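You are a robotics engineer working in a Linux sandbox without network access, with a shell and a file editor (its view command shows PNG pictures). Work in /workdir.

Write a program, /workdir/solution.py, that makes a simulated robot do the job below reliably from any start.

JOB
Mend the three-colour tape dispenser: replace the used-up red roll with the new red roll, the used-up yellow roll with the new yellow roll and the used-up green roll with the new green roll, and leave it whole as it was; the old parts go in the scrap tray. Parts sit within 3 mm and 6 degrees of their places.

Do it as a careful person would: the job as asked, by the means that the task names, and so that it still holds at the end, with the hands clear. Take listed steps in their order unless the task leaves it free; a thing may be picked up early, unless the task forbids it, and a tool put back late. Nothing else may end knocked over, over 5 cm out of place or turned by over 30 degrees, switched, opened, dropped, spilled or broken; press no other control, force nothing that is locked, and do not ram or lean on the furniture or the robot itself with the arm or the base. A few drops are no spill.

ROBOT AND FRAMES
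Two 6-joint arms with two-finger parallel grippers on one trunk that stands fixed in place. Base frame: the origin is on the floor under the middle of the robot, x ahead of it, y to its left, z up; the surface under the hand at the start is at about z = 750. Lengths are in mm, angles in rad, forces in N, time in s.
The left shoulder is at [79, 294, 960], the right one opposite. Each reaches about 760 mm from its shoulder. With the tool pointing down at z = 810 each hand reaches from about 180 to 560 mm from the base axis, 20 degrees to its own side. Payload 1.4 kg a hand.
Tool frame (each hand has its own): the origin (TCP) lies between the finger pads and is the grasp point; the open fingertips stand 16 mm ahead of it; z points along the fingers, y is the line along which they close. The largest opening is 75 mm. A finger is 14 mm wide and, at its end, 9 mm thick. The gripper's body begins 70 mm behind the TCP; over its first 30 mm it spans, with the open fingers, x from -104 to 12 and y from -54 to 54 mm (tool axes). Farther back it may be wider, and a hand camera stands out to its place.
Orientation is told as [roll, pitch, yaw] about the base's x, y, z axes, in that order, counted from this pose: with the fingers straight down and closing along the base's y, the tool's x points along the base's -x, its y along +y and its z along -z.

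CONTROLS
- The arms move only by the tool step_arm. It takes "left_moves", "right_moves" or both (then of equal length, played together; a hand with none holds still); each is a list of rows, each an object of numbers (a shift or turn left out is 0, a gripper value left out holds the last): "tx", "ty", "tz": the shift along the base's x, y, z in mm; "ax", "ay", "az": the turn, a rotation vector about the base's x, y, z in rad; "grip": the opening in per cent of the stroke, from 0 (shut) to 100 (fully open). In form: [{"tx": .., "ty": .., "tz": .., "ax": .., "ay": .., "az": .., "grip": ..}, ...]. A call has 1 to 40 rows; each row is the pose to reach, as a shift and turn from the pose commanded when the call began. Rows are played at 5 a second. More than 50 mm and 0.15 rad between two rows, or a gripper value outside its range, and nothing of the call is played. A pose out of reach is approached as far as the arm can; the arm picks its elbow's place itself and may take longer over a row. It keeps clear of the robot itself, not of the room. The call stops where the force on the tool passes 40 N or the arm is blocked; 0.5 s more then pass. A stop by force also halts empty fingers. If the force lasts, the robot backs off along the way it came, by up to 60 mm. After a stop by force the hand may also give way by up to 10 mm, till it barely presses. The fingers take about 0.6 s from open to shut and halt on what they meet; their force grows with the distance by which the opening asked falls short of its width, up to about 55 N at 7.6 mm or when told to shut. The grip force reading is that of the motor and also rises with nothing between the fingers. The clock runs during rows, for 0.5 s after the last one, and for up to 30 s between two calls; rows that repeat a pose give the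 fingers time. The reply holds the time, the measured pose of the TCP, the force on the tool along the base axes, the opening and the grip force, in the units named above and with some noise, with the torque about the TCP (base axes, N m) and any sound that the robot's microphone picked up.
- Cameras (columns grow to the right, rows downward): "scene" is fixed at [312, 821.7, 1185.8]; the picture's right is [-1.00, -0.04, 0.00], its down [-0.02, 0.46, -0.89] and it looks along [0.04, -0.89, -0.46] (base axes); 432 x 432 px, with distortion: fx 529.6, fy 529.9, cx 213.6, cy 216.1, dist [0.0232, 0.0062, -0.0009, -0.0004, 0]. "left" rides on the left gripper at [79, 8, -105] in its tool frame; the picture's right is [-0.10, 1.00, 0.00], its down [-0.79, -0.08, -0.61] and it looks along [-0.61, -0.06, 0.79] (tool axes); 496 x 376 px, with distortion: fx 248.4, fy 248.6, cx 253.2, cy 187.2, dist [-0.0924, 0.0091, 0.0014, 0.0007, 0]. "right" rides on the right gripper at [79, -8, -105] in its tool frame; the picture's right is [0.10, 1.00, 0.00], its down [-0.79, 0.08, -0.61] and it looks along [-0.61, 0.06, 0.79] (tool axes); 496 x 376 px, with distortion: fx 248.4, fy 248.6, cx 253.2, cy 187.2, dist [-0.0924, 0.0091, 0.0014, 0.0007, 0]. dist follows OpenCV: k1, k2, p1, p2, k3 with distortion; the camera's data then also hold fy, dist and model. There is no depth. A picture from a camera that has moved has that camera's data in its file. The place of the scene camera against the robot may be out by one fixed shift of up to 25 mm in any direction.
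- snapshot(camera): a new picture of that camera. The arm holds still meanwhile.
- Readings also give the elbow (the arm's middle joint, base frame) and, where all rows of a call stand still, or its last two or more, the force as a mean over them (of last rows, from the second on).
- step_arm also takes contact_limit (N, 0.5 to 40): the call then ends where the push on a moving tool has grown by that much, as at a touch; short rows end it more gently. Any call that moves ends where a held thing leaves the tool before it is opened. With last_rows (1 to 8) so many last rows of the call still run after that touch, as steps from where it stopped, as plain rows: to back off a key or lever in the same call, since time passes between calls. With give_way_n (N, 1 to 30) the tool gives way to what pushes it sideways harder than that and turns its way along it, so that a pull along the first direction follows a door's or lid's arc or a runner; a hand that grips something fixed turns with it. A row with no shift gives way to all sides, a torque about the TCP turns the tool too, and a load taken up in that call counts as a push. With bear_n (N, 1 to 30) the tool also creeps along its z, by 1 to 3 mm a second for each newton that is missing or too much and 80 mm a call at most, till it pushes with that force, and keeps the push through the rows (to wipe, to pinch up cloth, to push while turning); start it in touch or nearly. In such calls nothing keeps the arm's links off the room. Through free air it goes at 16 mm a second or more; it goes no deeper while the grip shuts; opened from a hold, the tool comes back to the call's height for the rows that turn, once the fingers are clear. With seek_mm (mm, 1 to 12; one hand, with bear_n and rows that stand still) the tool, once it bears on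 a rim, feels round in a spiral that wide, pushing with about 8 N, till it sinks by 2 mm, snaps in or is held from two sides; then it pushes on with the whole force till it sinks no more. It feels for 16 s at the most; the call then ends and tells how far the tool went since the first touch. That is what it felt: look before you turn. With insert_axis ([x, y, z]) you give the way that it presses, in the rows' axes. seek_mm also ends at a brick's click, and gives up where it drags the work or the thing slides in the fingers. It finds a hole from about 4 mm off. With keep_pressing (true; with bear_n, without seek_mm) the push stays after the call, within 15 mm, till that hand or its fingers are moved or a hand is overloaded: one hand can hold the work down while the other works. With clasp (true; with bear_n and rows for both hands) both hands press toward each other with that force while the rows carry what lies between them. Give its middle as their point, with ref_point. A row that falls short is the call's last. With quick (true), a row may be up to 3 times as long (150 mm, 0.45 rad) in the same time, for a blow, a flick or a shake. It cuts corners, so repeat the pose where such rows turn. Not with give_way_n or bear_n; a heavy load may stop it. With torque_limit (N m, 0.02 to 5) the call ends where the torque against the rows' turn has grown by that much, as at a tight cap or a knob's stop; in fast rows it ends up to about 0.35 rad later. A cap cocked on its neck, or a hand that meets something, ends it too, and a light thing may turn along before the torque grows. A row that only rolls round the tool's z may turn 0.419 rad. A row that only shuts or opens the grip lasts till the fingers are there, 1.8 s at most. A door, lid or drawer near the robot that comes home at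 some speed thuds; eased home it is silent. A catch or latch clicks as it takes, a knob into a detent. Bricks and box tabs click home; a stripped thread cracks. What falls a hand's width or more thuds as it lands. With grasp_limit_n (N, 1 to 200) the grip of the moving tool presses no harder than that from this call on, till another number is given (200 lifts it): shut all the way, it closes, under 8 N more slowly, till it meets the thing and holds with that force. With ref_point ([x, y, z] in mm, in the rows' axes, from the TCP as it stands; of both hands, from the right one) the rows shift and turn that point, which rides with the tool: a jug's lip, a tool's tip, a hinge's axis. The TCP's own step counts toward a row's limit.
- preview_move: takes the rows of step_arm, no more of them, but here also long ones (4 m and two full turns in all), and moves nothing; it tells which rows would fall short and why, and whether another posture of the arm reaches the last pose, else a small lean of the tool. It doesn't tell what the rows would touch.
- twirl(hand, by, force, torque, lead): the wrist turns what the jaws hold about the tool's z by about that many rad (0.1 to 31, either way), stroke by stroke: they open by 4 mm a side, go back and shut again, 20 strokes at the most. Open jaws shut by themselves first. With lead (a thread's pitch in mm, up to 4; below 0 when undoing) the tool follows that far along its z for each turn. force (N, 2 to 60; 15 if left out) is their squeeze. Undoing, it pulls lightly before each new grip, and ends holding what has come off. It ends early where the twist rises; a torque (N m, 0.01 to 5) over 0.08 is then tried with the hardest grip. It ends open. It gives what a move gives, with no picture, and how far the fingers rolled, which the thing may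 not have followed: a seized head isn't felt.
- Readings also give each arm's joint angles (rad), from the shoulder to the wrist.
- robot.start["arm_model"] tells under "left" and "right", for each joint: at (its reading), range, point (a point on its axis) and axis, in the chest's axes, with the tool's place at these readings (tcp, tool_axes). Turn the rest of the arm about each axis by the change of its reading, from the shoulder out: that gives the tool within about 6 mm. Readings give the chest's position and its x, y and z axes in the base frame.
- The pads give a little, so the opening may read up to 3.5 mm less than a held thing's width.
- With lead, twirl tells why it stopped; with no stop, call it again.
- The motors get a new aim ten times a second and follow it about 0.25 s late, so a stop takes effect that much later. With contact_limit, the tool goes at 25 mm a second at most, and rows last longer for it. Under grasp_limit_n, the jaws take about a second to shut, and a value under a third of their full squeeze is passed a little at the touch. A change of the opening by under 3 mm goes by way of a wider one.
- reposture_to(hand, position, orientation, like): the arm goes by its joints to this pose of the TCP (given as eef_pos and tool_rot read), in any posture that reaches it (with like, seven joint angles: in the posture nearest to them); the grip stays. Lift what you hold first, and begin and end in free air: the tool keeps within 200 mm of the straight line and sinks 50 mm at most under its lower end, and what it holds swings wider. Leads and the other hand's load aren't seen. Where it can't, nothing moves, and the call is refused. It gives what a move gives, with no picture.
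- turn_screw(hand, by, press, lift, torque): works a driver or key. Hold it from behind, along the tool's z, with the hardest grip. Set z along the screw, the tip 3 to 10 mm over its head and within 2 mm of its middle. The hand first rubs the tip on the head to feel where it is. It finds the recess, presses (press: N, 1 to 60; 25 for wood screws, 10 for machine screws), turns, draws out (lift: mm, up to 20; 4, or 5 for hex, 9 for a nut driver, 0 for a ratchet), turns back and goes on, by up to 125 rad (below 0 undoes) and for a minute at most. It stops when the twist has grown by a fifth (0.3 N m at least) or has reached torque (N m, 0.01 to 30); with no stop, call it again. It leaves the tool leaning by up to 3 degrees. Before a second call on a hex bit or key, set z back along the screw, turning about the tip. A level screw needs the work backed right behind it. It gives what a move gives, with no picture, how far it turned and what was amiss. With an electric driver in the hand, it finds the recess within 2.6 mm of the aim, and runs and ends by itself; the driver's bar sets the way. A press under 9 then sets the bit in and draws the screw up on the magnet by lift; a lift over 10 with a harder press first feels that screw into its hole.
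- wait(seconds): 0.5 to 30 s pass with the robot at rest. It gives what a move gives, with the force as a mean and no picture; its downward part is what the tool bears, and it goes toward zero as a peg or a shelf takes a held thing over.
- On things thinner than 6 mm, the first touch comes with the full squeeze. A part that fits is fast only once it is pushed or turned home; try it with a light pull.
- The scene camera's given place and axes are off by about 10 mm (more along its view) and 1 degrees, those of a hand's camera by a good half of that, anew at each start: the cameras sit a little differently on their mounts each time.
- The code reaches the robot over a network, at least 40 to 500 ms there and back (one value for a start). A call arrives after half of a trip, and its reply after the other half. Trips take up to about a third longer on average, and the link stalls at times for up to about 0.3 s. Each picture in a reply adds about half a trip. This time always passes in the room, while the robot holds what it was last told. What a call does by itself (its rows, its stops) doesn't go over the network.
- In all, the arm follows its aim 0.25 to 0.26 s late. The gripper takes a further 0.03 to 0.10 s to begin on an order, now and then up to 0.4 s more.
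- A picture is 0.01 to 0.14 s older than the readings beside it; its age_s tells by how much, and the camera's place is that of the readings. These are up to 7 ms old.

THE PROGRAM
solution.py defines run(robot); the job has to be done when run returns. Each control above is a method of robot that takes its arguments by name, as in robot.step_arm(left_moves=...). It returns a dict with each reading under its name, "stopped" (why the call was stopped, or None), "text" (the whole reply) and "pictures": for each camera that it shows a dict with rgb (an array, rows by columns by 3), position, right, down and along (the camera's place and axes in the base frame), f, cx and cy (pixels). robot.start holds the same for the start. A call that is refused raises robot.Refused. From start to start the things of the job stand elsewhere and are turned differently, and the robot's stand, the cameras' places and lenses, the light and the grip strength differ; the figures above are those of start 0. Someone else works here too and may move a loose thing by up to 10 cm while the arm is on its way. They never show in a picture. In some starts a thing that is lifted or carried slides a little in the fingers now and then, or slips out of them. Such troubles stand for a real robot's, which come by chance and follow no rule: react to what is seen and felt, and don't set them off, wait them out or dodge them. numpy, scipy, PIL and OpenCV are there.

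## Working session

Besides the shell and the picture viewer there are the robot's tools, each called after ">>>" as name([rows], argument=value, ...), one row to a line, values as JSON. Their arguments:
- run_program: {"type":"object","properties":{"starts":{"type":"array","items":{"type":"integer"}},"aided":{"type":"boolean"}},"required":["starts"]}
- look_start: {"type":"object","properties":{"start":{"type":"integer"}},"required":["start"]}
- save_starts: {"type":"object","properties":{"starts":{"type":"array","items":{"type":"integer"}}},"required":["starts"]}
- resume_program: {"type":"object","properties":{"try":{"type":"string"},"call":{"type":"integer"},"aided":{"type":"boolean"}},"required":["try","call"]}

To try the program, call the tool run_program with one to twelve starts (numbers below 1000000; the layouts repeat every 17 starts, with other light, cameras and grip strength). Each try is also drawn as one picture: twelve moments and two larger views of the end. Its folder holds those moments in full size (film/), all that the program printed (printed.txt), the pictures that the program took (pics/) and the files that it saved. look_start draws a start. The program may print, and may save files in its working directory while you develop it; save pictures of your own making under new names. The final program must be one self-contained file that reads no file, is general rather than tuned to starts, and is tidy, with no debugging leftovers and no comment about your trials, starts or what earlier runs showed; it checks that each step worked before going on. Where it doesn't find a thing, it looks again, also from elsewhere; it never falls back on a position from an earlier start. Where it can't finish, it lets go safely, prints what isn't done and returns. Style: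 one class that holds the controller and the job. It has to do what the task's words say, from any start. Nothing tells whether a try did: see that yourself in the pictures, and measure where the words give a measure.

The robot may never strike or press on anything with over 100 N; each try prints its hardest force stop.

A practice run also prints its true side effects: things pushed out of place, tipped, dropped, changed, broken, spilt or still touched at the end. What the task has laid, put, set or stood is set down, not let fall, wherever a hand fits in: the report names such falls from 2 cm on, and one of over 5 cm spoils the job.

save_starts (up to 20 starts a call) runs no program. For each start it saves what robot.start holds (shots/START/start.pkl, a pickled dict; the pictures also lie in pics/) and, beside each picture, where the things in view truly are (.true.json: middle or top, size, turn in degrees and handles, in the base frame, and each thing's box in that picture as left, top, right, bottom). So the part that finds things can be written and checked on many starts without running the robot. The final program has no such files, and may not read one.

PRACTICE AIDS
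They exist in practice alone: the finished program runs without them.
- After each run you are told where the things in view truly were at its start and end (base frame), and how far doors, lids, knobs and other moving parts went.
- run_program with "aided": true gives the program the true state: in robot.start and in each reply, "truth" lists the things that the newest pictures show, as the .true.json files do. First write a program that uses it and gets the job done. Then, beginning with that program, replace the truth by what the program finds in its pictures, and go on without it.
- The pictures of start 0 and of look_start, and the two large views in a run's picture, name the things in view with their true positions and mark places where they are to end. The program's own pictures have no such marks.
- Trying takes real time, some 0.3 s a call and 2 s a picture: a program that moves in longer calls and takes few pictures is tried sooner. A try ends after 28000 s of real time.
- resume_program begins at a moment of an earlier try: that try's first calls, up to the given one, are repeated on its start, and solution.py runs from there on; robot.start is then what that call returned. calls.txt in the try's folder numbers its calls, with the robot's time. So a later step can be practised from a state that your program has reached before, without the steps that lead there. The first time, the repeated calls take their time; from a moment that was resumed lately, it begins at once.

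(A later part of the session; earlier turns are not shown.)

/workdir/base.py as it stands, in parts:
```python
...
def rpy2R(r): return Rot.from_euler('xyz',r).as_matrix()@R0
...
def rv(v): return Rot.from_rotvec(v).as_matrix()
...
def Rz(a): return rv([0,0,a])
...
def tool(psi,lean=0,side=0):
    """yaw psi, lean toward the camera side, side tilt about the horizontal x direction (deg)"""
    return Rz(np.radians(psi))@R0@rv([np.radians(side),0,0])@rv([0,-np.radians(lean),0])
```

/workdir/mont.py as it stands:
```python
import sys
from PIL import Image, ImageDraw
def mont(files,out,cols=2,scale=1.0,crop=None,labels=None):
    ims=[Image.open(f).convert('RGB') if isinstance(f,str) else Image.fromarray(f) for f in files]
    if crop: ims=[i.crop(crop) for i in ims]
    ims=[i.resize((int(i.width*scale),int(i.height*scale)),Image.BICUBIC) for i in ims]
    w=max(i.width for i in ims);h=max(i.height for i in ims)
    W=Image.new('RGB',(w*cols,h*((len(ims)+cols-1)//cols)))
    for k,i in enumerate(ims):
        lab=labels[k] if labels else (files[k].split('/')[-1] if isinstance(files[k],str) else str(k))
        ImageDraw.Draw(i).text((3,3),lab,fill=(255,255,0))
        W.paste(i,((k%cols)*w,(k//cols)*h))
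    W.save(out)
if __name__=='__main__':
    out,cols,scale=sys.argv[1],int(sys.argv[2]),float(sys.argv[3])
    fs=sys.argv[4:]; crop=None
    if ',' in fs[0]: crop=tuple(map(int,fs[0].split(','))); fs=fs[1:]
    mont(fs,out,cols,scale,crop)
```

View /workdir/v/m.png

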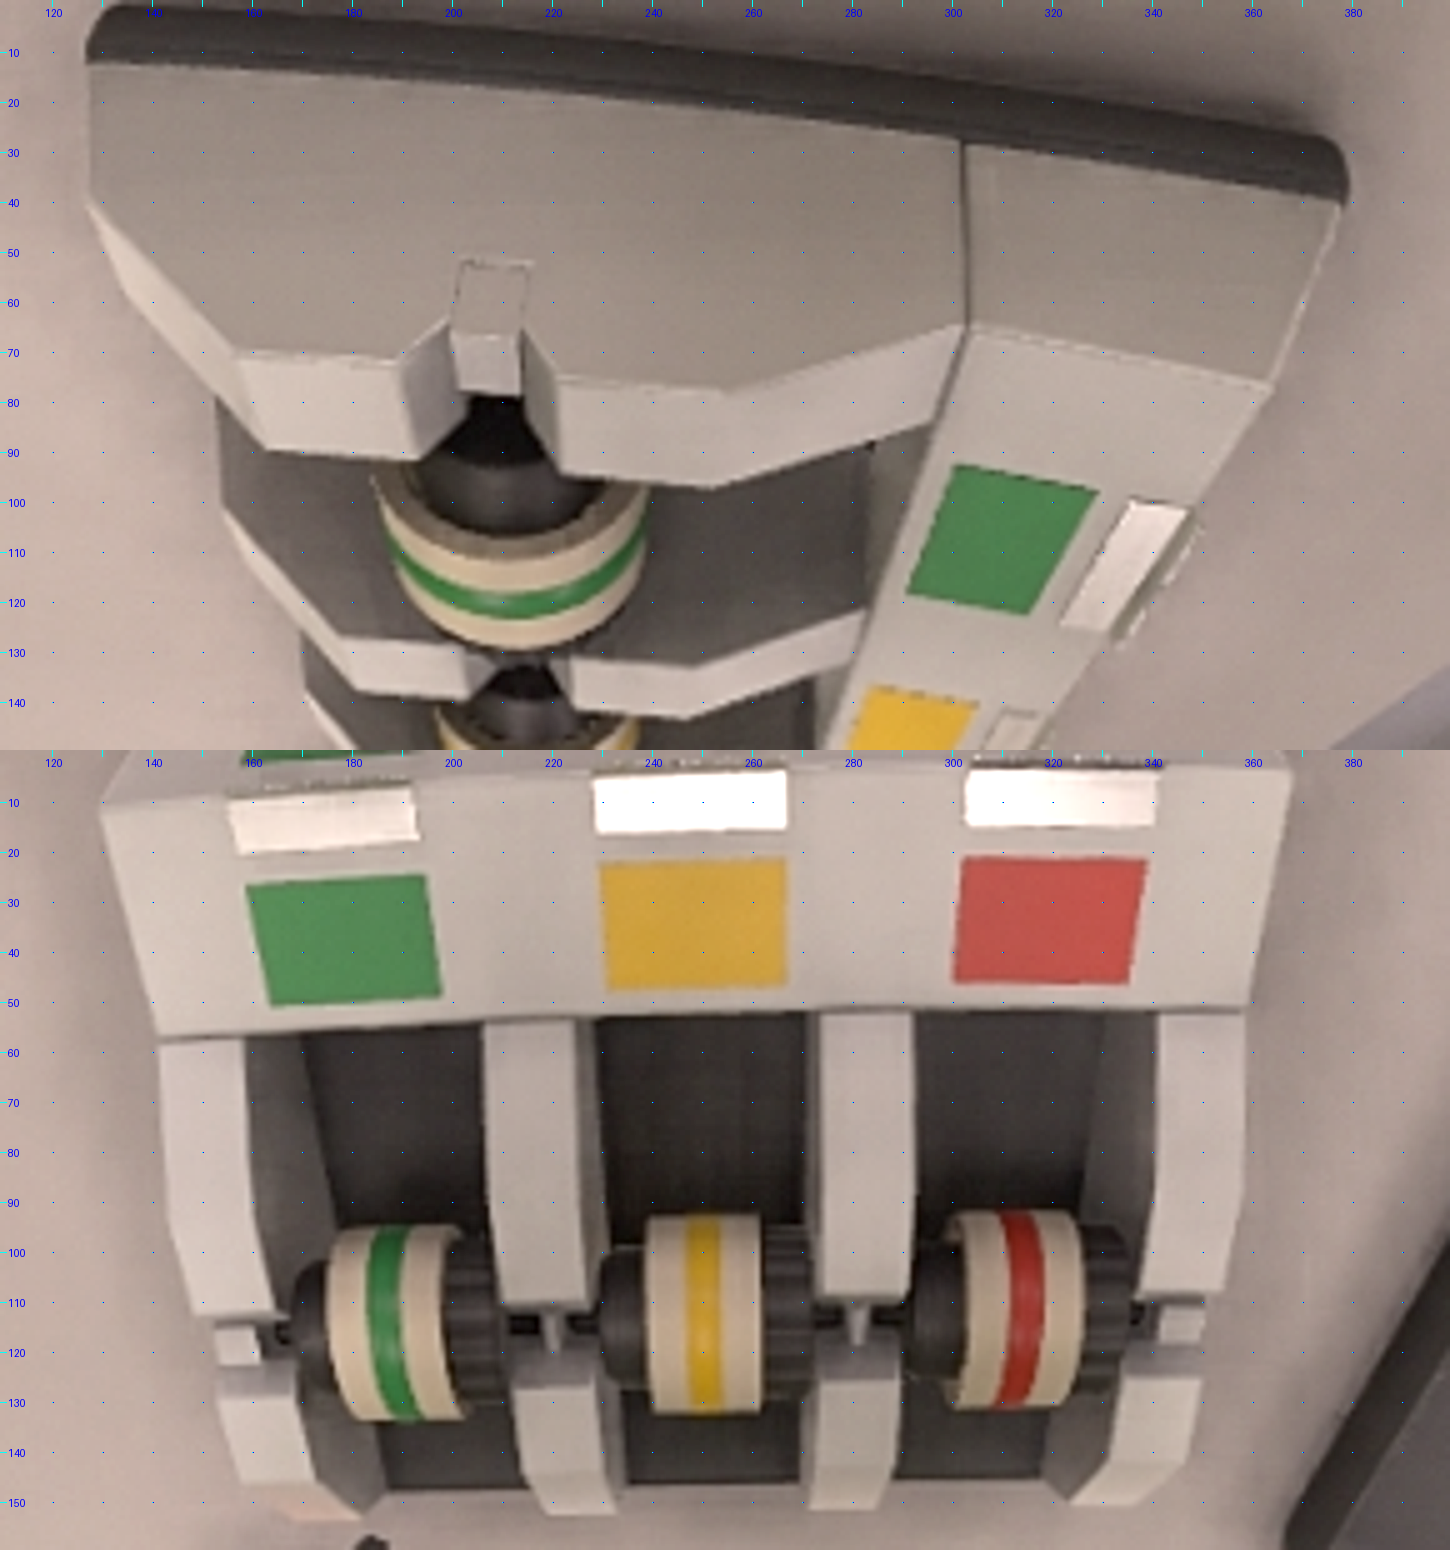

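```bash
cd /workdir; cat > fit0.py <<'E'
from base import *
from scipy.optimize import least_squares
def cam(f):
    j=json.load(open(f)); j['R']=np.c_[j['right'],j['down'],j['along']]; return j
def proj(c,P):
    K=np.array([[c['f'],0,c['cx']],[0,c['fy'],c['cy']],[0,0,1]])
    return cv2.projectPoints(P,np.zeros(3),np.zeros(3),K,np.array(c['dist'],float))[0][:,0]
names='t yb zb z1 y3 s s2 zs zbot y4 y5 zf y6 y7 lw l0 l1'.split()
x0=[14,-52,-37,-15,-22,7.5,3.5,6,-2.5,22,54,-5,90,98,28,58,76]
def pts(x):
    t,yb,zb,z1,y3,s,s2,zs,zbot,y4,y5,zf,y6,y7,lw,l0,l1=x;top=12;o=81+t/2;i=81-t/2;h=lw/2
    A=[((-o,yb,zb),(127.2,12.2)),((-o,yb,z1),(127.2,40)),((-o,y3,top),(156.5,69.7)),((-o,-s,top),(189,71.7)),((-o,-s2,zs),(199.6,62.5)),((-o,-s2,zbot),(201.3,51.7)),((-o,s2,zbot),(216,52.4)),((-o,s2,zs),(214,65)),((-o,s,top),(221,74.5)),((-o,y4,top),(256,77.3)),((-o,y5,zf),(302.7,64.5)),((-o,y5,zb),(302,28)),((-o,y6,zf),(363.7,77)),((-o,y7,zb),(377.5,40.3)),
    ((-i,y3,top),(162.6,89.2)),((-i,-s,top),(192.8,91.4)),((-i,s,top),(221.5,94)),((-i,y4,top),(251,97)),((-i,y5,zf),(295,83.8)),((-i,yb,z1),(134.5,57.8)),
    ((-54-h,l0,zf),(300.5,92.5)),((-54-h,l1,zf),(329.3,97.6)),((-54+h,l1,zf),(315.3,122.3)),((-54+h,l0,zf),(290.7,118.3)),
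    ((-27-t/2,y3,top),(176.3,126)),((-27-t/2,y4,top),(249,132.5)),((-27+t/2,y3,top),(180.6,137)),((-27+t/2,y4,top),(246,143.2))]
    Bp=[]
    for c,q in((-54,[(158.6,26.5),(194.6,24.3),(197.8,48.6),(163.6,50.8)]),(0,[(229.2,21.9),(266.8,21),(267,46.5),(230.6,47.4)]),(54,[(302,20.6),(339,21.2),(335.2,46.1),(299.8,45.8)])):
        Bp+=list(zip([(c-h,l1,zf),(c+h,l1,zf),(c+h,l0,zf),(c-h,l0,zf)],q))
    Bp+=[((-o,y5,zf),(141.2,57.5)),((o,y5,zf),(358.7,51.5)),((-o,y6,zf),(130,11)),((o,y6,zf),(367.6,3.5))]
    X=[-o,-i,-27-t/2,-27+t/2,27-t/2,27+t/2,i,o]
    for y,q in((s,[(148,112),(164,111.7),(209.8,110.7),(226.5,110.3),(274,109.2),(291,108.7),(338,108),(354.2,107.7)]),(-s,[(153.3,129),(168.7,128.5),(212.3,126.6),(228,126),(273.5,124.7),(289.2,124.5),(333.8,124.5),(349.3,124.3)]),(y3,[(157.8,146),(172.3,146),(214,145),(229,144.5),(272,144.3),(287.7,144),(331,144),(346,144)])):
        Bp+=[((a,y,top),b) for a,b in zip(X,q)]
    return A,Bp
cs=[cam('runs/005_start8/pics/028_right.json'),cam('runs/005_start8/pics/003_right.json')]
RD=Rz(np.radians(96.8));pD=np.array([391,-13,795.])
def res(v):
    r=[]
    for k,(c,L) in enumerate(zip(cs,pts(v[12:]))):
        P=np.array([a for a,b in L],float);q=np.array([b for a,b in L])
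        R=rv(v[6*k:6*k+3])@c['R'];p=c['position']+v[6*k+3:6*k+6]
        r.append((proj(c,(P@RD.T+pD-p)@R)-q).ravel())
    return np.concatenate(r)
s=least_squares(res,np.r_[np.zeros(12),x0],loss='soft_l1')
print(np.sqrt((s.fun**2).mean()),dict(zip(names,s.x[12:].round(2).tolist())));print(np.degrees(s.x[:3]),s.x[3:6],np.degrees(s.x[6:9]),s.x[9:12])
E
python3 fit0.py
```

```text
0.9663566368263604 {'t': 14.35, 'yb': -46.52, 'zb': -29.97, 'z1': -8.58, 'y3': -25.48, 's': 7.77, 's2': 3.81, 'zs': 5.44, 'zbot': -2.81, 'y4': 25.18, 'y5': 50.11, 'zf': 0.34, 'y6': 84.28, 'y7': 97.02, 'lw': 28.0, 'l0': 54.32, 'l1': 72.09}
[-0.78 -0.74  0.08] [-2.4  -7.64  5.27] [-0.54 -0.25 -0.36] [-3.55  3.04  3.64]
```

```bash
cd /workdir; cat > vis.py <<'E'
import numpy as np, cv2, json
from types import SimpleNamespace as NS
from scipy.spatial import ConvexHull
from scipy.spatial.transform import Rotation as Rot
def rv(v): return cv2.Rodrigues(np.asarray(v,float))[0]
def vr(R): return Rot.from_matrix(R).as_rotvec()
def pose(R=np.eye(3),p=(0,0,0)):
    T=np.eye(4);T[:3,:3]=R;T[:3,3]=p;return T
def inv(T): return pose(T[:3,:3].T,-T[:3,:3].T@T[:3,3])
def app(T,P): return np.asarray(P)@T[:3,:3].T+T[:3,3]
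def unit(v): v=np.asarray(v,float); return v/np.maximum(np.linalg.norm(v,axis=-1,keepdims=True),1e-9)
def mkview(pic):
    U,_,V=np.linalg.svd(np.c_[pic['right'],pic['down'],pic['along']])
    im=np.asarray(pic['rgb']).astype(np.float32)
    return NS(rgb=pic['rgb'],im=im,T=pose(U@V,pic['position']),f=np.array([pic['f'],pic.get('fy',pic['f'])]),c=np.array([pic['cx'],pic['cy']]),dist=np.array(pic.get('dist',[0]*5),float),solids=[])
def load(f):
    j=json.load(open(f[:-4]+'.json')); j['rgb']=cv2.imread(f)[:,:,::-1].copy(); return mkview(j)
def project(v,P):
    z=np.maximum(P[...,2],1.);x=P[...,0]/z;y=P[...,1]/z
    k1,k2,p1,p2,k3=v.dist;r=np.minimum(x*x+y*y,3.);k=1+r*(k1+r*(k2+r*k3))
    return np.stack([x*k+2*p1*x*y+p2*(r+2*x*x),y*k+p1*(r+2*y*y)+2*p2*x*y],-1)*v.f+v.c
def rays(v,px):
    K=np.array([[v.f[0],0,v.c[0]],[0,v.f[1],v.c[1]],[0,0,1]])
    u=cv2.undistortPointsIter(np.asarray(px,float).reshape(-1,1,2),K,v.dist,None,None,(3,20,1e-4))[:,0]
    return np.c_[u,np.ones(len(u))]
def solid(P,grow=0.):
    e=np.unique(ConvexHull(np.asarray(P,float)).equations.round(5),axis=0); e[:,3]-=grow; return e
def moved(T,solids):
    Ti=inv(T); return [e@Ti for e in solids]
def hidden(P,solids):
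    out=np.zeros(len(P),bool)
    for e in solids:
        a=P@e[:,:3].T; a=np.where(np.abs(a)<1e-9,1e-9,a); t=-e[:,3]/a
        out|=np.where(a<0,t,0).max(1)<np.minimum(np.where(a>0,t,1).min(1),1)
    return out
def segs(L,step=4.,trim=1.5):
    P=[];D=[];S=[];C=[]
    for a,b,side,col in L:
        a=np.array(a,float);b=np.array(b,float);l=np.linalg.norm(b-a);n=max(1,int(round((l-2*trim)/step))+1)
        for t in (np.linspace(trim,l-trim,n) if n>1 else [l/2]):
            P.append(a+(b-a)*t/l);D.append((b-a)/l);S.append(side);C.append(col)
    return tuple(np.array(x,float) for x in(P,D,S,C))
def search(v,p,n,C,reach):
    s=np.arange(-reach-1.5,reach+1.51,.5);t=np.stack([-n[:,1],n[:,0]],1)
    g=0
    for k in(-1,0,1):
        q=(p[:,None]+n[:,None]*s[None,:,None]+k*t[:,None]).astype(np.float32)
        g=g+cv2.remap(v.im,q[...,0],q[...,1],cv2.INTER_LINEAR,borderMode=cv2.BORDER_REPLICATE)/3
    d=(g[:,4:]+g[:,3:-1]-g[:,1:-3]-g[:,:-4])/2; s=s[2:-2]
    signed=np.abs(C).sum(1)>0
    e=np.where(signed[:,None],(d*C[:,None]).sum(2),np.linalg.norm(d,axis=2)/1.73)
    a,b,c=e[:,:-2],e[:,1:-1],e[:,2:]
    pk=(b>a)&(b>=c)&(b>3.)
    off=s[1:-1]+.25*(a-c)/np.minimum(a-2*b+c,-1e-6)
    st=np.where(pk,b,0)
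    k=np.argsort(-st,1)[:,:4]
    return np.take_along_axis(off,k,1),np.take_along_axis(st,k,1)
def features(v,model,T):
    P,D,S,C,solids=model(inv(T)[:3,3])
    Pc=app(T,P);p=project(v,Pc);h,w=v.im.shape[:2]
    ok=(Pc[:,2]>20)&(p[:,0]>3)&(p[:,0]<w-4)&(p[:,1]>3)&(p[:,1]<h-4)
    ok[ok]=~hidden(Pc[ok],moved(T,solids)+v.solids)
    P,D,S,C,Pc,p=(x[ok] for x in(P,D,S,C,Pc,p))
    t=unit(project(v,Pc+.1*D@T[:3,:3].T)-p);n=np.stack([-t[:,1],t[:,0]],1)
    n*=np.where(((project(v,Pc+.1*S@T[:3,:3].T)-p)*n).sum(1)<0,-1,1)[:,None]
    return P,p,n,C
def track(v,model,T,sp=20.,sr=.1,reaches=(10,6,3,2)):
    T0=T;T=T.copy();W=np.diag(1/np.r_[np.ones(3)*sp,np.ones(3)*sr]**2)
    for reach in reaches:
        P,p,n,C=features(v,model,T)
        if len(P)<12: return NS(T=T,score=0.,n=0)
        off,st=search(v,p,n,C,reach)
        tgt=(p*n).sum(1)[:,None]+off
        for it in range(6):
            sig=max(.5,reach*.5*.75**it)
            Pc=app(T,P);q=project(v,Pc);r=tgt-(q*n).sum(1)[:,None]
            like=np.minimum(st/25,1)/(1+(r/sig)**2)**2;k=like.argmax(1)[:,None]
            r=np.take_along_axis(r,k,1)[:,0];w=np.take_along_axis(like,k,1)[:,0]
            G=np.stack([((project(v,Pc+e*.05)-q)*n).sum(1)/.05 for e in np.eye(3)],1)
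            J=np.c_[G,np.cross(Pc-T[:3,3],G)]
            H=J.T@(J*w[:,None])/(2*sig)**2+W
            e0=np.r_[T0[:3,3]-T[:3,3],vr(T0[:3,:3]@T[:3,:3].T)]
            d=np.linalg.solve(H,J.T@(w*r)/(2*sig)**2+W@e0)
            T=pose(rv(d[3:])@T[:3,:3],T[:3,3]+d[:3])
    good=(np.abs(r)<1)&(np.take_along_axis(st,k,1)[:,0]>5)
    return NS(T=T,score=good.mean(),n=good.sum(),P=P,q=q,nrm=n,r=r,w=w,good=good,cov=np.linalg.inv(H),rms=np.sqrt((r[good]**2).mean()) if good.any() else 9)
def draw(v,fits,s=2,crop=None):
    im=cv2.resize((np.clip(v.rgb/255*1.4,0,1)**.75*255).astype(np.uint8),None,fx=s,fy=s,interpolation=cv2.INTER_CUBIC)
    for f in fits:
        if not hasattr(f,'q'): continue
        for q,g in zip(f.q,f.good):
            cv2.circle(im,tuple(((q+.5)*s*16-8).astype(int)),16,(0,255,255) if g else (255,0,255),-1,cv2.LINE_AA,4)
    if crop: im=im[crop[1]*s:crop[3]*s,crop[0]*s:crop[2]*s]
    return im
GREY=(.33,.33,.33);ANY=(0,0,0)
HUE={'red':(.8,-.6,-.2),'yellow':(.4,.3,-.7),'green':(-.7,.8,-.1)}
BAY={'red':54.,'yellow':0.,'green':-54.}
DP=dict(t=14.35,yb=-48,zb=-33,z1=-10,y3=-25,s=7.7,s2=3.7,zs=5.4,y4=25,y5=50,zf=0,y6=84,y7=97,lw=28,l0=54,l1=72,top=12,f0=.25,f1=.75,zl=0)
def dispenser(d):
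    g=NS(**d);h=g.t/2;o=81+h;L=[];S=[]
    prof=[(g.yb,g.z1),(g.y3,g.top),(-g.s,g.top),(g.s,g.top),(g.y4,g.top),(g.y5,g.zf)]
    for x in(-81,-27,27,81):
        for k in(0,1,3,4):
            for e in(-1,1): L.append(((x+e*h,*prof[k]),(x+e*h,*prof[k+1]),(-e,0,0),GREY if abs(x+e*h)<85 else ANY))
        for e in(-1,1): L.append(((x-h,e*g.s,g.top),(x+h,e*g.s,g.top),(0,e,0),GREY))
        for pr in([(g.yb,g.zb),*prof[:3],(-g.s2,g.zs),(-g.s2,g.zb)],[(g.s2,g.zb),(g.s2,g.zs),*prof[3:],(g.y5,g.zb)],[(-g.s2,g.zb),(g.s2,g.zb),(g.s2,-2.5),(-g.s2,-2.5)]):
            S.append(solid([(x+e*h,*p) for p in pr for e in(-1,1)],-.4))
    S.append(solid([(e*o,*p) for p in[(g.y5,g.zb),(g.y5,g.zf),(g.y6,g.zf),(g.y7,g.zb)] for e in(-1,1)],-.4))
    for c,x in BAY.items():
        L.append(((x-27+h,g.y5,g.zf),(x+27-h,g.y5,g.zf),(0,1,0),GREY))
        A=np.array([0,g.y6,g.zf]);B=np.array([0,g.y7,g.zb])
        for a,b in((np.array([0,g.l0,g.zf+g.zl]),np.array([0,g.l1,g.zf+g.zl])),(A+(B-A)*g.f0+[0,.3,0],A+(B-A)*g.f1+[0,.3,0])):
            l,r=np.array([x-g.lw/2,0,0]),np.array([x+g.lw/2,0,0])
            L+=[(a+l,a+r,b-a,HUE[c]),(b+l,b+r,a-b,HUE[c]),(a+l,b+l,r-l,HUE[c]),(a+r,b+r,l-r,HUE[c])]
    for e in(-1,1):
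        L.append(((e*o,g.yb,g.zb),(e*o,g.y7,g.zb),(0,0,1),GREY))
        L.append(((e*o,g.y5,g.zf),(e*o,g.y6,g.zf),(-e,0,0),ANY))
    L.append(((-o,g.y7,g.zb),(o,g.y7,g.zb),(0,0,1),GREY))
    return L,S
def drum(r,a,b,grow=0.,n=20):
    t=np.arange(n)*2*np.pi/n
    return np.r_[np.c_[np.zeros(n),np.cos(t),np.sin(t),-np.full(n,r+grow)],[[-1,0,0,a-grow],[1,0,0,-b-grow]]]
def grip_solids(w,grow=2.):
    S=[solid([(x,y,z) for x in(-104,14) for y in(-56,56) for z in(-62,-100)],0)]
    for e in(-1,1):
        for pr in([(7,16,3),(-7,16,3),(7,-25,16),(-30,-25,12)],[(7,-25,16),(-30,-25,12),(7,-58,33),(-90,-58,22)]):
            S.append(solid([(x,e*(w/2+k*t),z) for x,z,t in pr for k in(0,1)],grow))
    return S
E
cat > fit1.py <<'E'
from base import *
from vis import *
import glob
from scipy.optimize import least_squares
from mont import mont
V=[]
for run,s in(('005_start8',8),('005_start4',4),('002_start0',0)):
    L=pickle.load(open(f'runs/{run}/log.pkl','rb'));last=None
    for tag,r,c in L:
        if 't' in r: last=r
        for h,pic in r['pictures'].items():
            if h=='scene': continue
            v=mkview(pic);v.tool=pose(rpy2R(last[h+'_tool_rot']),last[h+'_eef_pos']);v.q=np.array(last[h+'_joint angles']);v.h=h;v.run=run
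            v.solids=moved(inv(v.T)@v.tool,grip_solids(last[h+'_gripper_width'],5))
            v.D={8:pose(Rz(np.radians(96.6)),(391,-13,795)),4:pose(Rz(np.radians(97.4)),(457,35,795)),0:pose(Rz(np.radians(37.2)),(384,72,795))}[s]
            v.X=inv(v.T)@v.D;V.append(v)
cores=[e@inv(pose(p=(x,0,0))) for x in(-54,0,54) for e in(drum(17,-9.5,9.5,1),drum(15,-18.5,18.5,1))]
def mk(d,ref=None):
    L,S=dispenser(d)
    if ref is None: return segs(L),S
    return np.concatenate([np.array(a)+(np.array(b)-a)*t[:,None] for (a,b,_,_),t in zip(L,ref)])
d=dict(DP)
for it in range(4):
    (P,D,S,C),So=mk(d);L,_=dispenser(d)
    ref=[(segs([l])[0]-l[0])@(np.array(l[1])-l[0])/np.linalg.norm(np.array(l[1])-l[0])**2 for l in L]
    model=lambda eye:(P,D,S,C,So+cores)
    use=[]
    for v in V:
        best=None
        for dx in ([(0,0)] if it else [(a,b) for a in(-10,0,10) for b in(-10,0,10)]):
            f=track(v,model,pose(p=(*dx,0))@v.X,reaches=(12,6,3,2) if it==0 else (4,2,2))
            if best is None or f.n>best.n: best=f
        v.fit=f=best;v.X=f.T
        if f.score>.5 and f.n>150:
            v.idx=np.array([np.argmin(((P-p)**2).sum(1)) for p in f.P]);use.append(v)
    keys=[k for k in d if k not in('top','s2','zs','zl')]
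    def res(x):
        Pn=mk({**d,**dict(zip(keys,x))},ref);out=[]
        for k,v in enumerate(use):
            f=v.fit;y=x[len(keys)+6*k:][:6];T=pose(rv(y[3:]/100)@f.T[:3,:3],f.T[:3,3]+y[:3])
            out.append((((project(v,app(T,Pn[v.idx]))-f.q)*f.nrm).sum(1)-f.r)*np.sqrt(np.maximum(f.w,0)))
        return np.concatenate(out)
    s=least_squares(res,np.r_[[d[k] for k in keys],np.zeros(6*len(use))],max_nfev=4)
    d.update(zip(keys,s.x.round(2).tolist()));print(len(use),np.mean([v.fit.score for v in use]),np.mean([v.fit.rms for v in use]),d,flush=True)
for v in V:
    f=v.fit;Tc=v.D@inv(f.T);E=Tc@inv(v.T)
    print(v.run,v.h,round(f.score,2),f.n,'tcp err',app(E,v.tool[:3,3])-v.tool[:3,3],'rot',np.degrees(vr(E[:3,:3])),v.q[[0,1,3,4,5,6]])
pickle.dump((d,[(v.run,v.h,v.fit.score,v.fit.n,v.fit.T,v.T,v.tool,v.q,v.D) for v in V]),open('fit1.pkl','wb'))
mont([draw(V[k],[V[k].fit],2,(80,0,420,200)) for k in(0,4,8,10)],'v/m.png',2)
E
time python3 fit1.py
```

```text
39 0.8417009388271341 0.3899429063741208 {'t': 14.59, 'yb': -40.34, 'zb': -32.52, 'z1': -2.8, 'y3': -25.02, 's': 7.8, 's2': 3.7, 'zs': 5.4, 'y4': 24.4, 'y5': 50.05, 'zf': -0.23, 'y6': 84.27, 'y7': 96.98, 'lw': 27.93, 'l0': 54.04, 'l1': 72.03, 'top': 12, 'f0': 0.25, 'f1': 0.77, 'zl': 0}
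39 0.8587134049506762 0.3476550804797895 {'t': 14.69, 'yb': -23.08, 'zb': -32.21, 'z1': 13.82, 'y3': -25.0, 's': 7.87, 's2': 3.7, 'zs': 5.4, 'y4': 24.13, 'y5': 50.08, 'zf': -0.36, 'y6': 84.61, 'y7': 96.97, 'lw': 27.89, 'l0': 54.06, 'l1': 72.05, 'top': 12, 'f0': 0.24, 'f1': 0.77, 'zl': 0}
38 0.8703376915987068 0.3545883340059932 {'t': 14.69, 'yb': 12.32, 'zb': -31.88, 'z1': 30.82, 'y3': -41.79, 's': 7.9, 's2': 3.7, 'zs': 5.4, 'y4': 23.97, 'y5': 50.07, 'zf': -0.44, 'y6': 84.84, 'y7': 96.97, 'lw': 27.86, 'l0': 54.04, 'l1': 72.0, 'top': 12, 'f0': 0.23, 'f1': 0.77, 'zl': 0}
33 0.6601921918037756 0.3692506592636522 {'t': 14.66, 'yb': 13.83, 'zb': -31.68, 'z1': 31.29, 'y3': -41.74, 's': -2.82, 's2': 3.7, 'zs': 5.4, 'y4': 23.88, 'y5': 49.96, 'zf': -0.56, 'y6': 84.72, 'y7': 96.74, 'lw': 27.85, 'l0': 53.89, 'l1': 71.79, 'top': 12, 'f0': 0.23, 'f1': 0.77, 'zl': 0}
005_start8 right 0.67 230 tcp err [-4.57  0.6   4.16] rot [-0.09 -1.11 -0.5 ] [0.65 0.86 0.9  1.38 1.57 0.65]
005_start8 right 0.55 166 tcp err [-4.34  1.47  3.99] rot [-0.11 -0.37 -0.38] [0.62 0.99 0.84 1.3  1.57 0.62]
005_start8 right 0.5 156 tcp err [-5.27  0.33  2.95] rot [ 0.07 -0.65 -0.41] [0.74 0.59 1.52 0.77 1.8  0.71]
005_start8 right 0.59 182 tcp err [-2.54  3.08  4.93] rot [ 0.3  -0.92 -0.45] [0.56 0.76 1.18 1.19 1.58 1.25]
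005_start8 right 0.5 162 tcp err [-0.86  2.34  5.85] rot [ 0.02 -3.01 -0.46] [0.56 0.56 1.54 1.05 1.57 1.96]
005_start8 right 0.56 158 tcp err [-6.65 -4.72  4.09] rot [ 0.03 -1.9  -0.64] [ 0.72  0.83  1.04  1.09  1.56 -0.06]
005_start8 right 0.59 197 tcp err [-4.31 -6.43  3.57] rot [-0.02 -2.58 -0.63] [ 0.88  0.91  0.93  1.3   1.57 -0.81]
005_start8 right 0.62 154 tcp err [-3.94 -7.07  2.  ] rot [-0.47 -1.86 -0.32] [ 0.72  0.56  1.56  0.76  1.22 -0.92]
005_start8 right 0.5 177 tcp err [-4.1  -8.74  1.98] rot [-0.2  -1.96 -0.73] [ 0.81  0.36  1.94  0.3   1.44 -0.92]
005_start8 right 0.59 131 tcp err [-3.67 -6.48 -0.15] rot [ 0.16 -2.43 -0.56] [ 0.65  0.87  1.06  1.27  1.03 -0.98]
005_start8 right 0.69 234 tcp err [-2.3  -9.05  3.66] rot [-0.94 -1.38 -0.04] [ 0.49  0.39  1.91  0.6   1.01 -1.13]
005_start8 right 0.67 194 tcp err [ 0.05 -5.84  3.67] rot [-0.46 -1.93 -0.57] [ 0.95  0.67  1.35  1.12  1.57 -1.35]
005_start8 right 0.82 349 tcp err [-6.84  1.49  4.57] rot [ 0.07 -1.94 -0.29] [0.42 0.33 1.77 1.05 1.57 0.42]
005_start8 right 0.8 328 tcp err [-6.85  1.56  4.62] rot [-0.01 -1.88 -0.32] [0.42 0.32 1.78 1.05 1.57 0.42]
005_start8 right 0.77 339 tcp err [-6.66  1.46  4.43] rot [ 0.04 -1.87 -0.33] [0.42 0.32 1.78 1.05 1.57 0.42]
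005_start8 right 0.76 350 tcp err [-6.45  1.48  4.61] rot [ 0.03 -1.88 -0.39] [0.42 0.32 1.78 1.05 1.57 0.42]
005_start8 right 0.74 350 tcp err [-6.73  1.45  4.45] rot [ 0.03 -1.89 -0.37] [0.42 0.32 1.78 1.05 1.57 0.42]
005_start8 left 0.63 237 tcp err [ 3.69  2.45 -5.97] rot [ 2.71  0.5  -1.4 ] [ 0.3   0.35  1.69  0.81  0.83 -1.15]
005_start8 left 0.59 214 tcp err [ 4.24  3.2  -7.3 ] rot [ 2.88  0.1  -1.22] [ 0.4   0.41  1.74  0.62  0.86 -1.03]
005_start8 left 0.57 208 tcp err [ 4.05  3.55 -7.43] rot [ 2.78  0.06 -1.06] [ 0.4   0.41  1.74  0.62  0.86 -1.03]
005_start8 left 0.58 212 tcp err [ 4.17  3.11 -7.29] rot [ 2.84 -0.01 -1.25] [ 0.4   0.41  1.74  0.62  0.86 -1.03]
005_start8 right 0.56 210 tcp err [-5.22 -6.61  2.82] rot [-0.51 -1.53 -0.26] [ 0.53  0.42  1.65  0.79  1.13 -0.98]
005_start4 right 0.18 56 tcp err [-2.92  9.78  3.28] rot [-1.55 -0.58 -3.48] [0.72 0.95 0.88 1.05 1.79 0.69]
005_start4 right 0.5 166 tcp err [5.63 9.44 6.12] rot [ 1.63 -4.47 -1.61] [0.58 0.92 0.91 1.32 1.58 1.97]
005_start4 right 0.53 138 tcp err [-11.67  -3.39   2.37] rot [ 2.2  -0.94 -1.45] [ 0.7   0.92  0.96  1.01  1.22 -0.93]
005_start4 right 0.57 187 tcp err [-15.36  -2.4   -0.57] rot [ 3.81 -2.39 -1.35] [ 0.77  0.65  1.5   0.46  1.42 -0.95]
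005_start4 right 0.64 229 tcp err [-12.29  -4.63   3.88] rot [ 1.98 -1.62 -1.03] [ 0.52  0.66  1.48  0.74  1.02 -1.1 ]
005_start4 right 0.55 202 tcp err [-12.29  -6.86   0.99] rot [ 3.29 -2.93 -2.02] [ 0.9   1.13  0.48  1.51  1.57 -1.41]
005_start4 right 0.85 254 tcp err [-8.6  14.83  2.5 ] rot [ 2.08 -3.9  -1.96] [0.43 0.32 1.78 1.05 1.57 0.42]
005_start4 right 0.81 283 tcp err [-9.52 14.98  3.82] rot [ 1.86 -3.94 -2.09] [0.43 0.32 1.78 1.05 1.57 0.42]
005_start4 right 0.8 313 tcp err [-8.61 14.67  2.55] rot [ 2.05 -3.95 -2.02] [0.42 0.32 1.78 1.04 1.57 0.42]
005_start4 right 0.77 335 tcp err [-7.98 14.73  1.78] rot [ 2.17 -3.88 -1.93] [0.42 0.32 1.78 1.04 1.57 0.42]
005_start4 right 0.41 188 tcp err [  1.91 -11.99 -11.93] rot [ 7.38 -4.04  1.2 ] [0.42 0.32 1.78 1.05 1.57 0.42]
005_start4 left 0.67 186 tcp err [ 0.29  4.84 -0.66] rot [-1.29 -0.71 -0.44] [ 0.3   0.35  1.69  0.81  0.83 -1.15]
005_start4 left 0.64 168 tcp err [ 0.66  5.8  -0.78] rot [-1.13 -0.72 -0.55] [ 0.4   0.41  1.72  0.63  0.86 -1.03]
005_start4 left 0.61 160 tcp err [ 0.56  5.75 -0.78] rot [-1.09 -0.73 -0.52] [ 0.4   0.41  1.72  0.63  0.86 -1.03]
005_start4 left 0.63 165 tcp err [ 0.21  5.48 -0.96] rot [-1.11 -0.88 -0.55] [ 0.4   0.41  1.72  0.63  0.86 -1.03]
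005_start4 right 0.74 339 tcp err [-14.68  -2.11   4.58] rot [ 2.04 -1.84 -1.06] [ 0.53  0.42  1.64  0.8   1.13 -0.98]
002_start0 left 0.6 184 tcp err [ 5.14 -1.08  2.43] rot [-0.93 -0.01  0.24] [0.39 0.67 1.19 1.29 1.57 1.03]
002_start0 left 0.54 141 tcp err [3.32 1.36 2.38] rot [-2.22 -1.04  0.15] [0.4  0.71 1.35 1.08 1.57 1.03]
002_start0 left 0.62 216 tcp err [-0.13 -2.46  0.3 ] rot [-1.59 -0.2   0.32] [ 0.53  0.82  1.24  1.09  1.57 -0.4 ]
real	1m12.388s
user	1m15.035s
sys	0m1.396s
```

View /workdir/v/m.png

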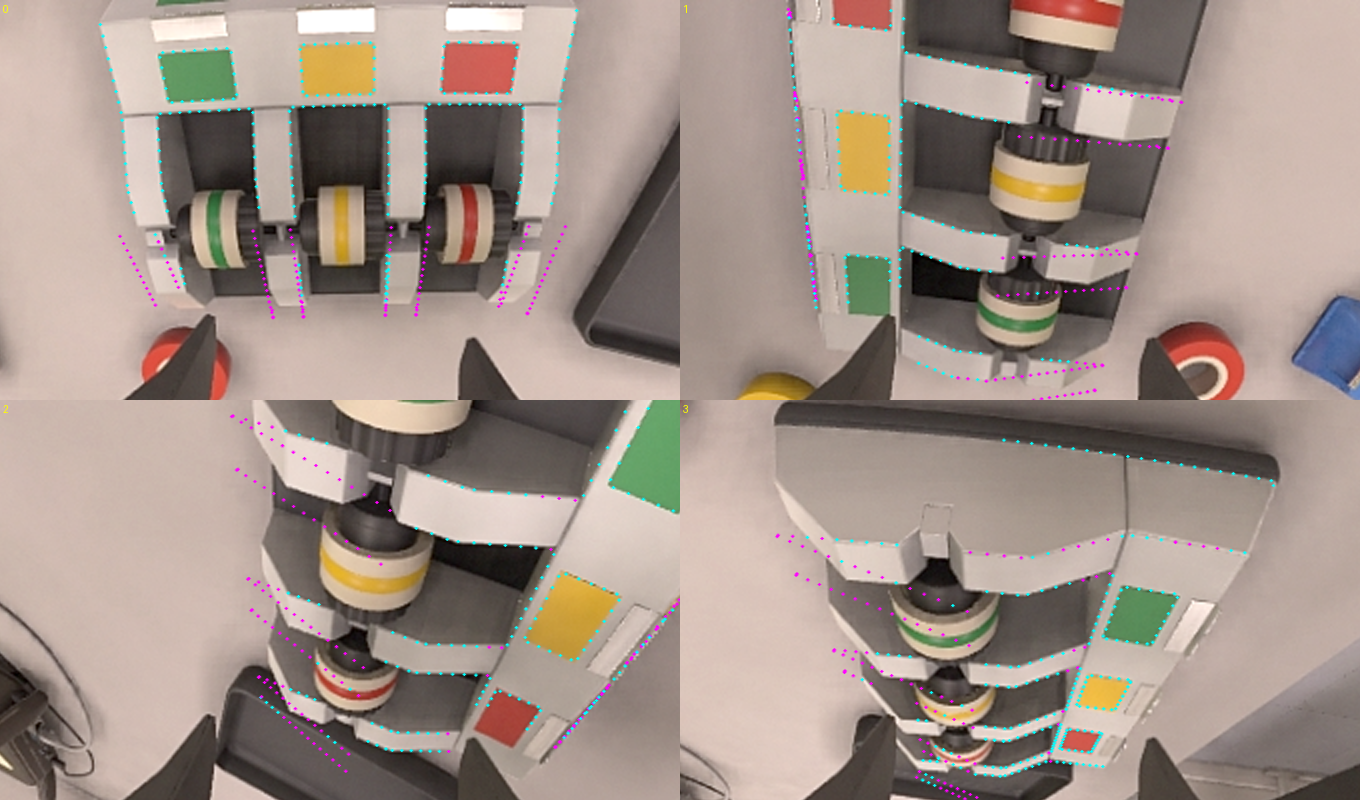

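```bash
cd /workdir; cat >> vis.py <<'E'
def circle(r,a,side,col,step=3.):
    n=int(2*np.pi*r/step);t=np.arange(n)*2*np.pi/n;u=np.c_[np.zeros(n),np.cos(t),np.sin(t)]
    return u*r+[a,0,0],np.cross([1.,0,0],u),u*side[1]+[side[0],0,0],np.tile(np.array(col,float),(n,1))
def flanks(eye,r,a,b,col,step=2.):
    d=np.hypot(eye[1],eye[2])
    if d<r+1: return None
    t0=np.arctan2(eye[2],eye[1]);L=[]
    for e in(-1,1):
        t=t0+e*np.arccos(r/d);u=np.array([0,np.cos(t),np.sin(t)])
        L.append((u*r+[a,0,0],u*r+[b,0,0],-u,col))
    return segs(L,step,1.)
def join(parts):
    parts=[p for p in parts if p is not None and len(p[0])]
    return tuple(np.concatenate(x) for x in zip(*parts))
def pick(part,m): return tuple(x[m] for x in part)
def facing(part,eye):
    P=part[0];u=unit(P*[0,1,1]);return (unit(eye-P)*u).sum(1)
CREAM=(.4,.35,.25)
def core_edges(eye,hue,R=17.,H=9.5,sw=3.2,ri=13.2,sr=0.):
    e=1 if eye[0]>0 else -1;out=[]
    for k in(-1,1):
        c=circle(R,k*H,(-k,0),CREAM,2.5);f=facing(c,eye)
        out.append(pick(c,f>.15) if k*eye[0]<H+8 else None)
        if k*eye[0]>=H+8: out.append(pick(circle(R,k*H,(0,-1),CREAM,2.5),f<-.1))
        c=circle(R+sr,k*sw,(-k,0),np.array(hue)-.12,2.5);out.append(pick(c,facing(c,eye)>.25))
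    out+=[flanks(eye,R,-H,-sw,CREAM),flanks(eye,R,sw,H,CREAM)]
    return out
E
cat > fit2.py <<'E'
from base import *
from vis import *
from scipy.optimize import least_squares
from mont import mont
V=[]
for run,s in(('005_start8',8),('005_start4',4),('002_start0',0)):
    L=pickle.load(open(f'runs/{run}/log.pkl','rb'));last=None
    for tag,r,c in L:
        if 't' in r: last=r
        for h,pic in r['pictures'].items():
            if h=='scene': continue
            v=mkview(pic);v.tool=pose(rpy2R(last[h+'_tool_rot']),last[h+'_eef_pos']);v.q=np.array(last[h+'_joint angles']);v.h=h;v.run=run
            v.solids=moved(inv(v.T)@v.tool,grip_solids(last[h+'_gripper_width'],5))
            v.D={8:pose(Rz(np.radians(96.6)),(391,-13,795)),4:pose(Rz(np.radians(97.4)),(457,35,795)),0:pose(Rz(np.radians(37.2)),(384,72,795))}[s]
            v.X=inv(v.T)@v.D;V.append(v)
cores=[e@inv(pose(p=(x,0,0))) for x in(-54,0,54) for e in(drum(17,-9.5,9.5,1),drum(15,-18.5,18.5,1))]
def mk(d,ref=None):
    L,S=dispenser(d)
    if ref is None: return segs(L),S
    return np.concatenate([np.array(a)+(np.array(b)-a)*t[:,None] for (a,b,_,_),t in zip(L,ref)])
d=dict(DP);d.update(yb=-46.5,z1=-8.5,t=14.6,zb=-31,f0=.24,f1=.77,y6=84.7)
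for it in range(4):
    (P,D,S,C),So=mk(d);L,_=dispenser(d)
    ref=[(segs([l])[0]-l[0])@(np.array(l[1])-l[0])/np.linalg.norm(np.array(l[1])-l[0])**2 for l in L]
    model=lambda eye:(P,D,S,C,So+cores)
    use=[]
    for v in V:
        best=None
        for dx in ([(0,0)] if it else [(a,b) for a in(-12,0,12) for b in(-12,0,12)]):
            f=track(v,model,pose(p=(*dx,0))@v.X,reaches=(12,6,3,2) if it==0 else (4,2,2))
            if best is None or f.n>best.n: best=f
        v.fit=f=best;v.X=f.T
        if f.score>.6 and f.n>150:
            v.idx=np.array([np.argmin(((P-p)**2).sum(1)) for p in f.P]);use.append(v)
    keys=[k for k in d if k not in('top','s2','zs','zl','yb')]
    def res(x):
        Pn=mk({**d,**dict(zip(keys,x))},ref);out=[(x[:len(keys)]-[d[k] for k in keys])*2]
        for k,v in enumerate(use):
            f=v.fit;y=x[len(keys)+6*k:][:6];T=pose(rv(y[3:]/100)@f.T[:3,:3],f.T[:3,3]+y[:3])
            out.append((((project(v,app(T,Pn[v.idx]))-f.q)*f.nrm).sum(1)-f.r)*np.sqrt(np.maximum(f.w,0)))
        return np.concatenate(out)
    s=least_squares(res,np.r_[[d[k] for k in keys],np.zeros(6*len(use))],max_nfev=3)
    d.update(zip(keys,s.x.round(2).tolist()));print(len(use),np.mean([v.fit.score for v in use]),np.mean([v.fit.rms for v in use]),d,flush=True)
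pickle.dump((d,V),open('fit2.pkl','wb'))
A=[]
for v in use:
    for c,x in BAY.items():
        T=v.fit.T@pose(p=(x,0,0))
        if np.linalg.norm(T[:3,3])>200: continue
        so=moved(pose(p=(-x,0,0)),So)+[drum(15,9.6,18.5),drum(12.5,-18.5,-9.6)]
        f=track(v,lambda eye:(*join(core_edges(eye,HUE[c])),so),T,5,.03,(3,2,2))
        if f.n>30: A.append(np.r_[app(inv(T),f.T[:3,3]),np.linalg.norm(f.T[:3,3])-np.linalg.norm(T[:3,3]),f.score,f.rms])
A=np.array(A);print(len(A),np.median(A,0),A.std(0))
E
time python3 fit2.py
```

```text
41 0.873212639060784 0.3608887943169307 {'t': 14.69, 'yb': -46.5, 'zb': -30.89, 'z1': -8.7, 'y3': -25.0, 's': 7.79, 's2': 3.7, 'zs': 5.4, 'y4': 24.43, 'y5': 50.05, 'zf': -0.14, 'y6': 84.82, 'y7': 97.15, 'lw': 27.91, 'l0': 54.03, 'l1': 72.02, 'top': 12, 'f0': 0.23, 'f1': 0.77, 'zl': 0}
41 0.8753315702661901 0.3464865301756437 {'t': 14.73, 'yb': -46.5, 'zb': -30.78, 'z1': -8.8, 'y3': -25.0, 's': 7.85, 's2': 3.7, 'zs': 5.4, 'y4': 24.14, 'y5': 50.07, 'zf': -0.25, 'y6': 84.85, 'y7': 97.23, 'lw': 27.87, 'l0': 54.03, 'l1': 72.02, 'top': 12, 'f0': 0.23, 'f1': 0.77, 'zl': 0}
41 0.8778947524507618 0.3412047070794714 {'t': 14.75, 'yb': -46.5, 'zb': -30.68, 'z1': -8.85, 'y3': -24.99, 's': 7.89, 's2': 3.7, 'zs': 5.4, 'y4': 23.99, 'y5': 50.08, 'zf': -0.31, 'y6': 84.84, 'y7': 97.28, 'lw': 27.85, 'l0': 54.02, 'l1': 72.02, 'top': 12, 'f0': 0.22, 'f1': 0.77, 'zl': 0}
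41 0.8765559822284317 0.3390070984589262 {'t': 14.76, 'yb': -46.5, 'zb': -30.56, 'z1': -8.88, 'y3': -24.98, 's': 7.91, 's2': 3.7, 'zs': 5.4, 'y4': 23.9, 'y5': 50.09, 'zf': -0.36, 'y6': 84.83, 'y7': 97.29, 'lw': 27.84, 'l0': 54.0, 'l1': 72.02, 'top': 12, 'f0': 0.22, 'f1': 0.77, 'zl': 0}
33 [ 0.03 -0.14  0.04  0.04  0.96  0.3 ] [0.21 0.3  0.67 0.75 0.05 0.05]
real	1m22.094s
user	1m24.845s
sys	0m1.836s
```

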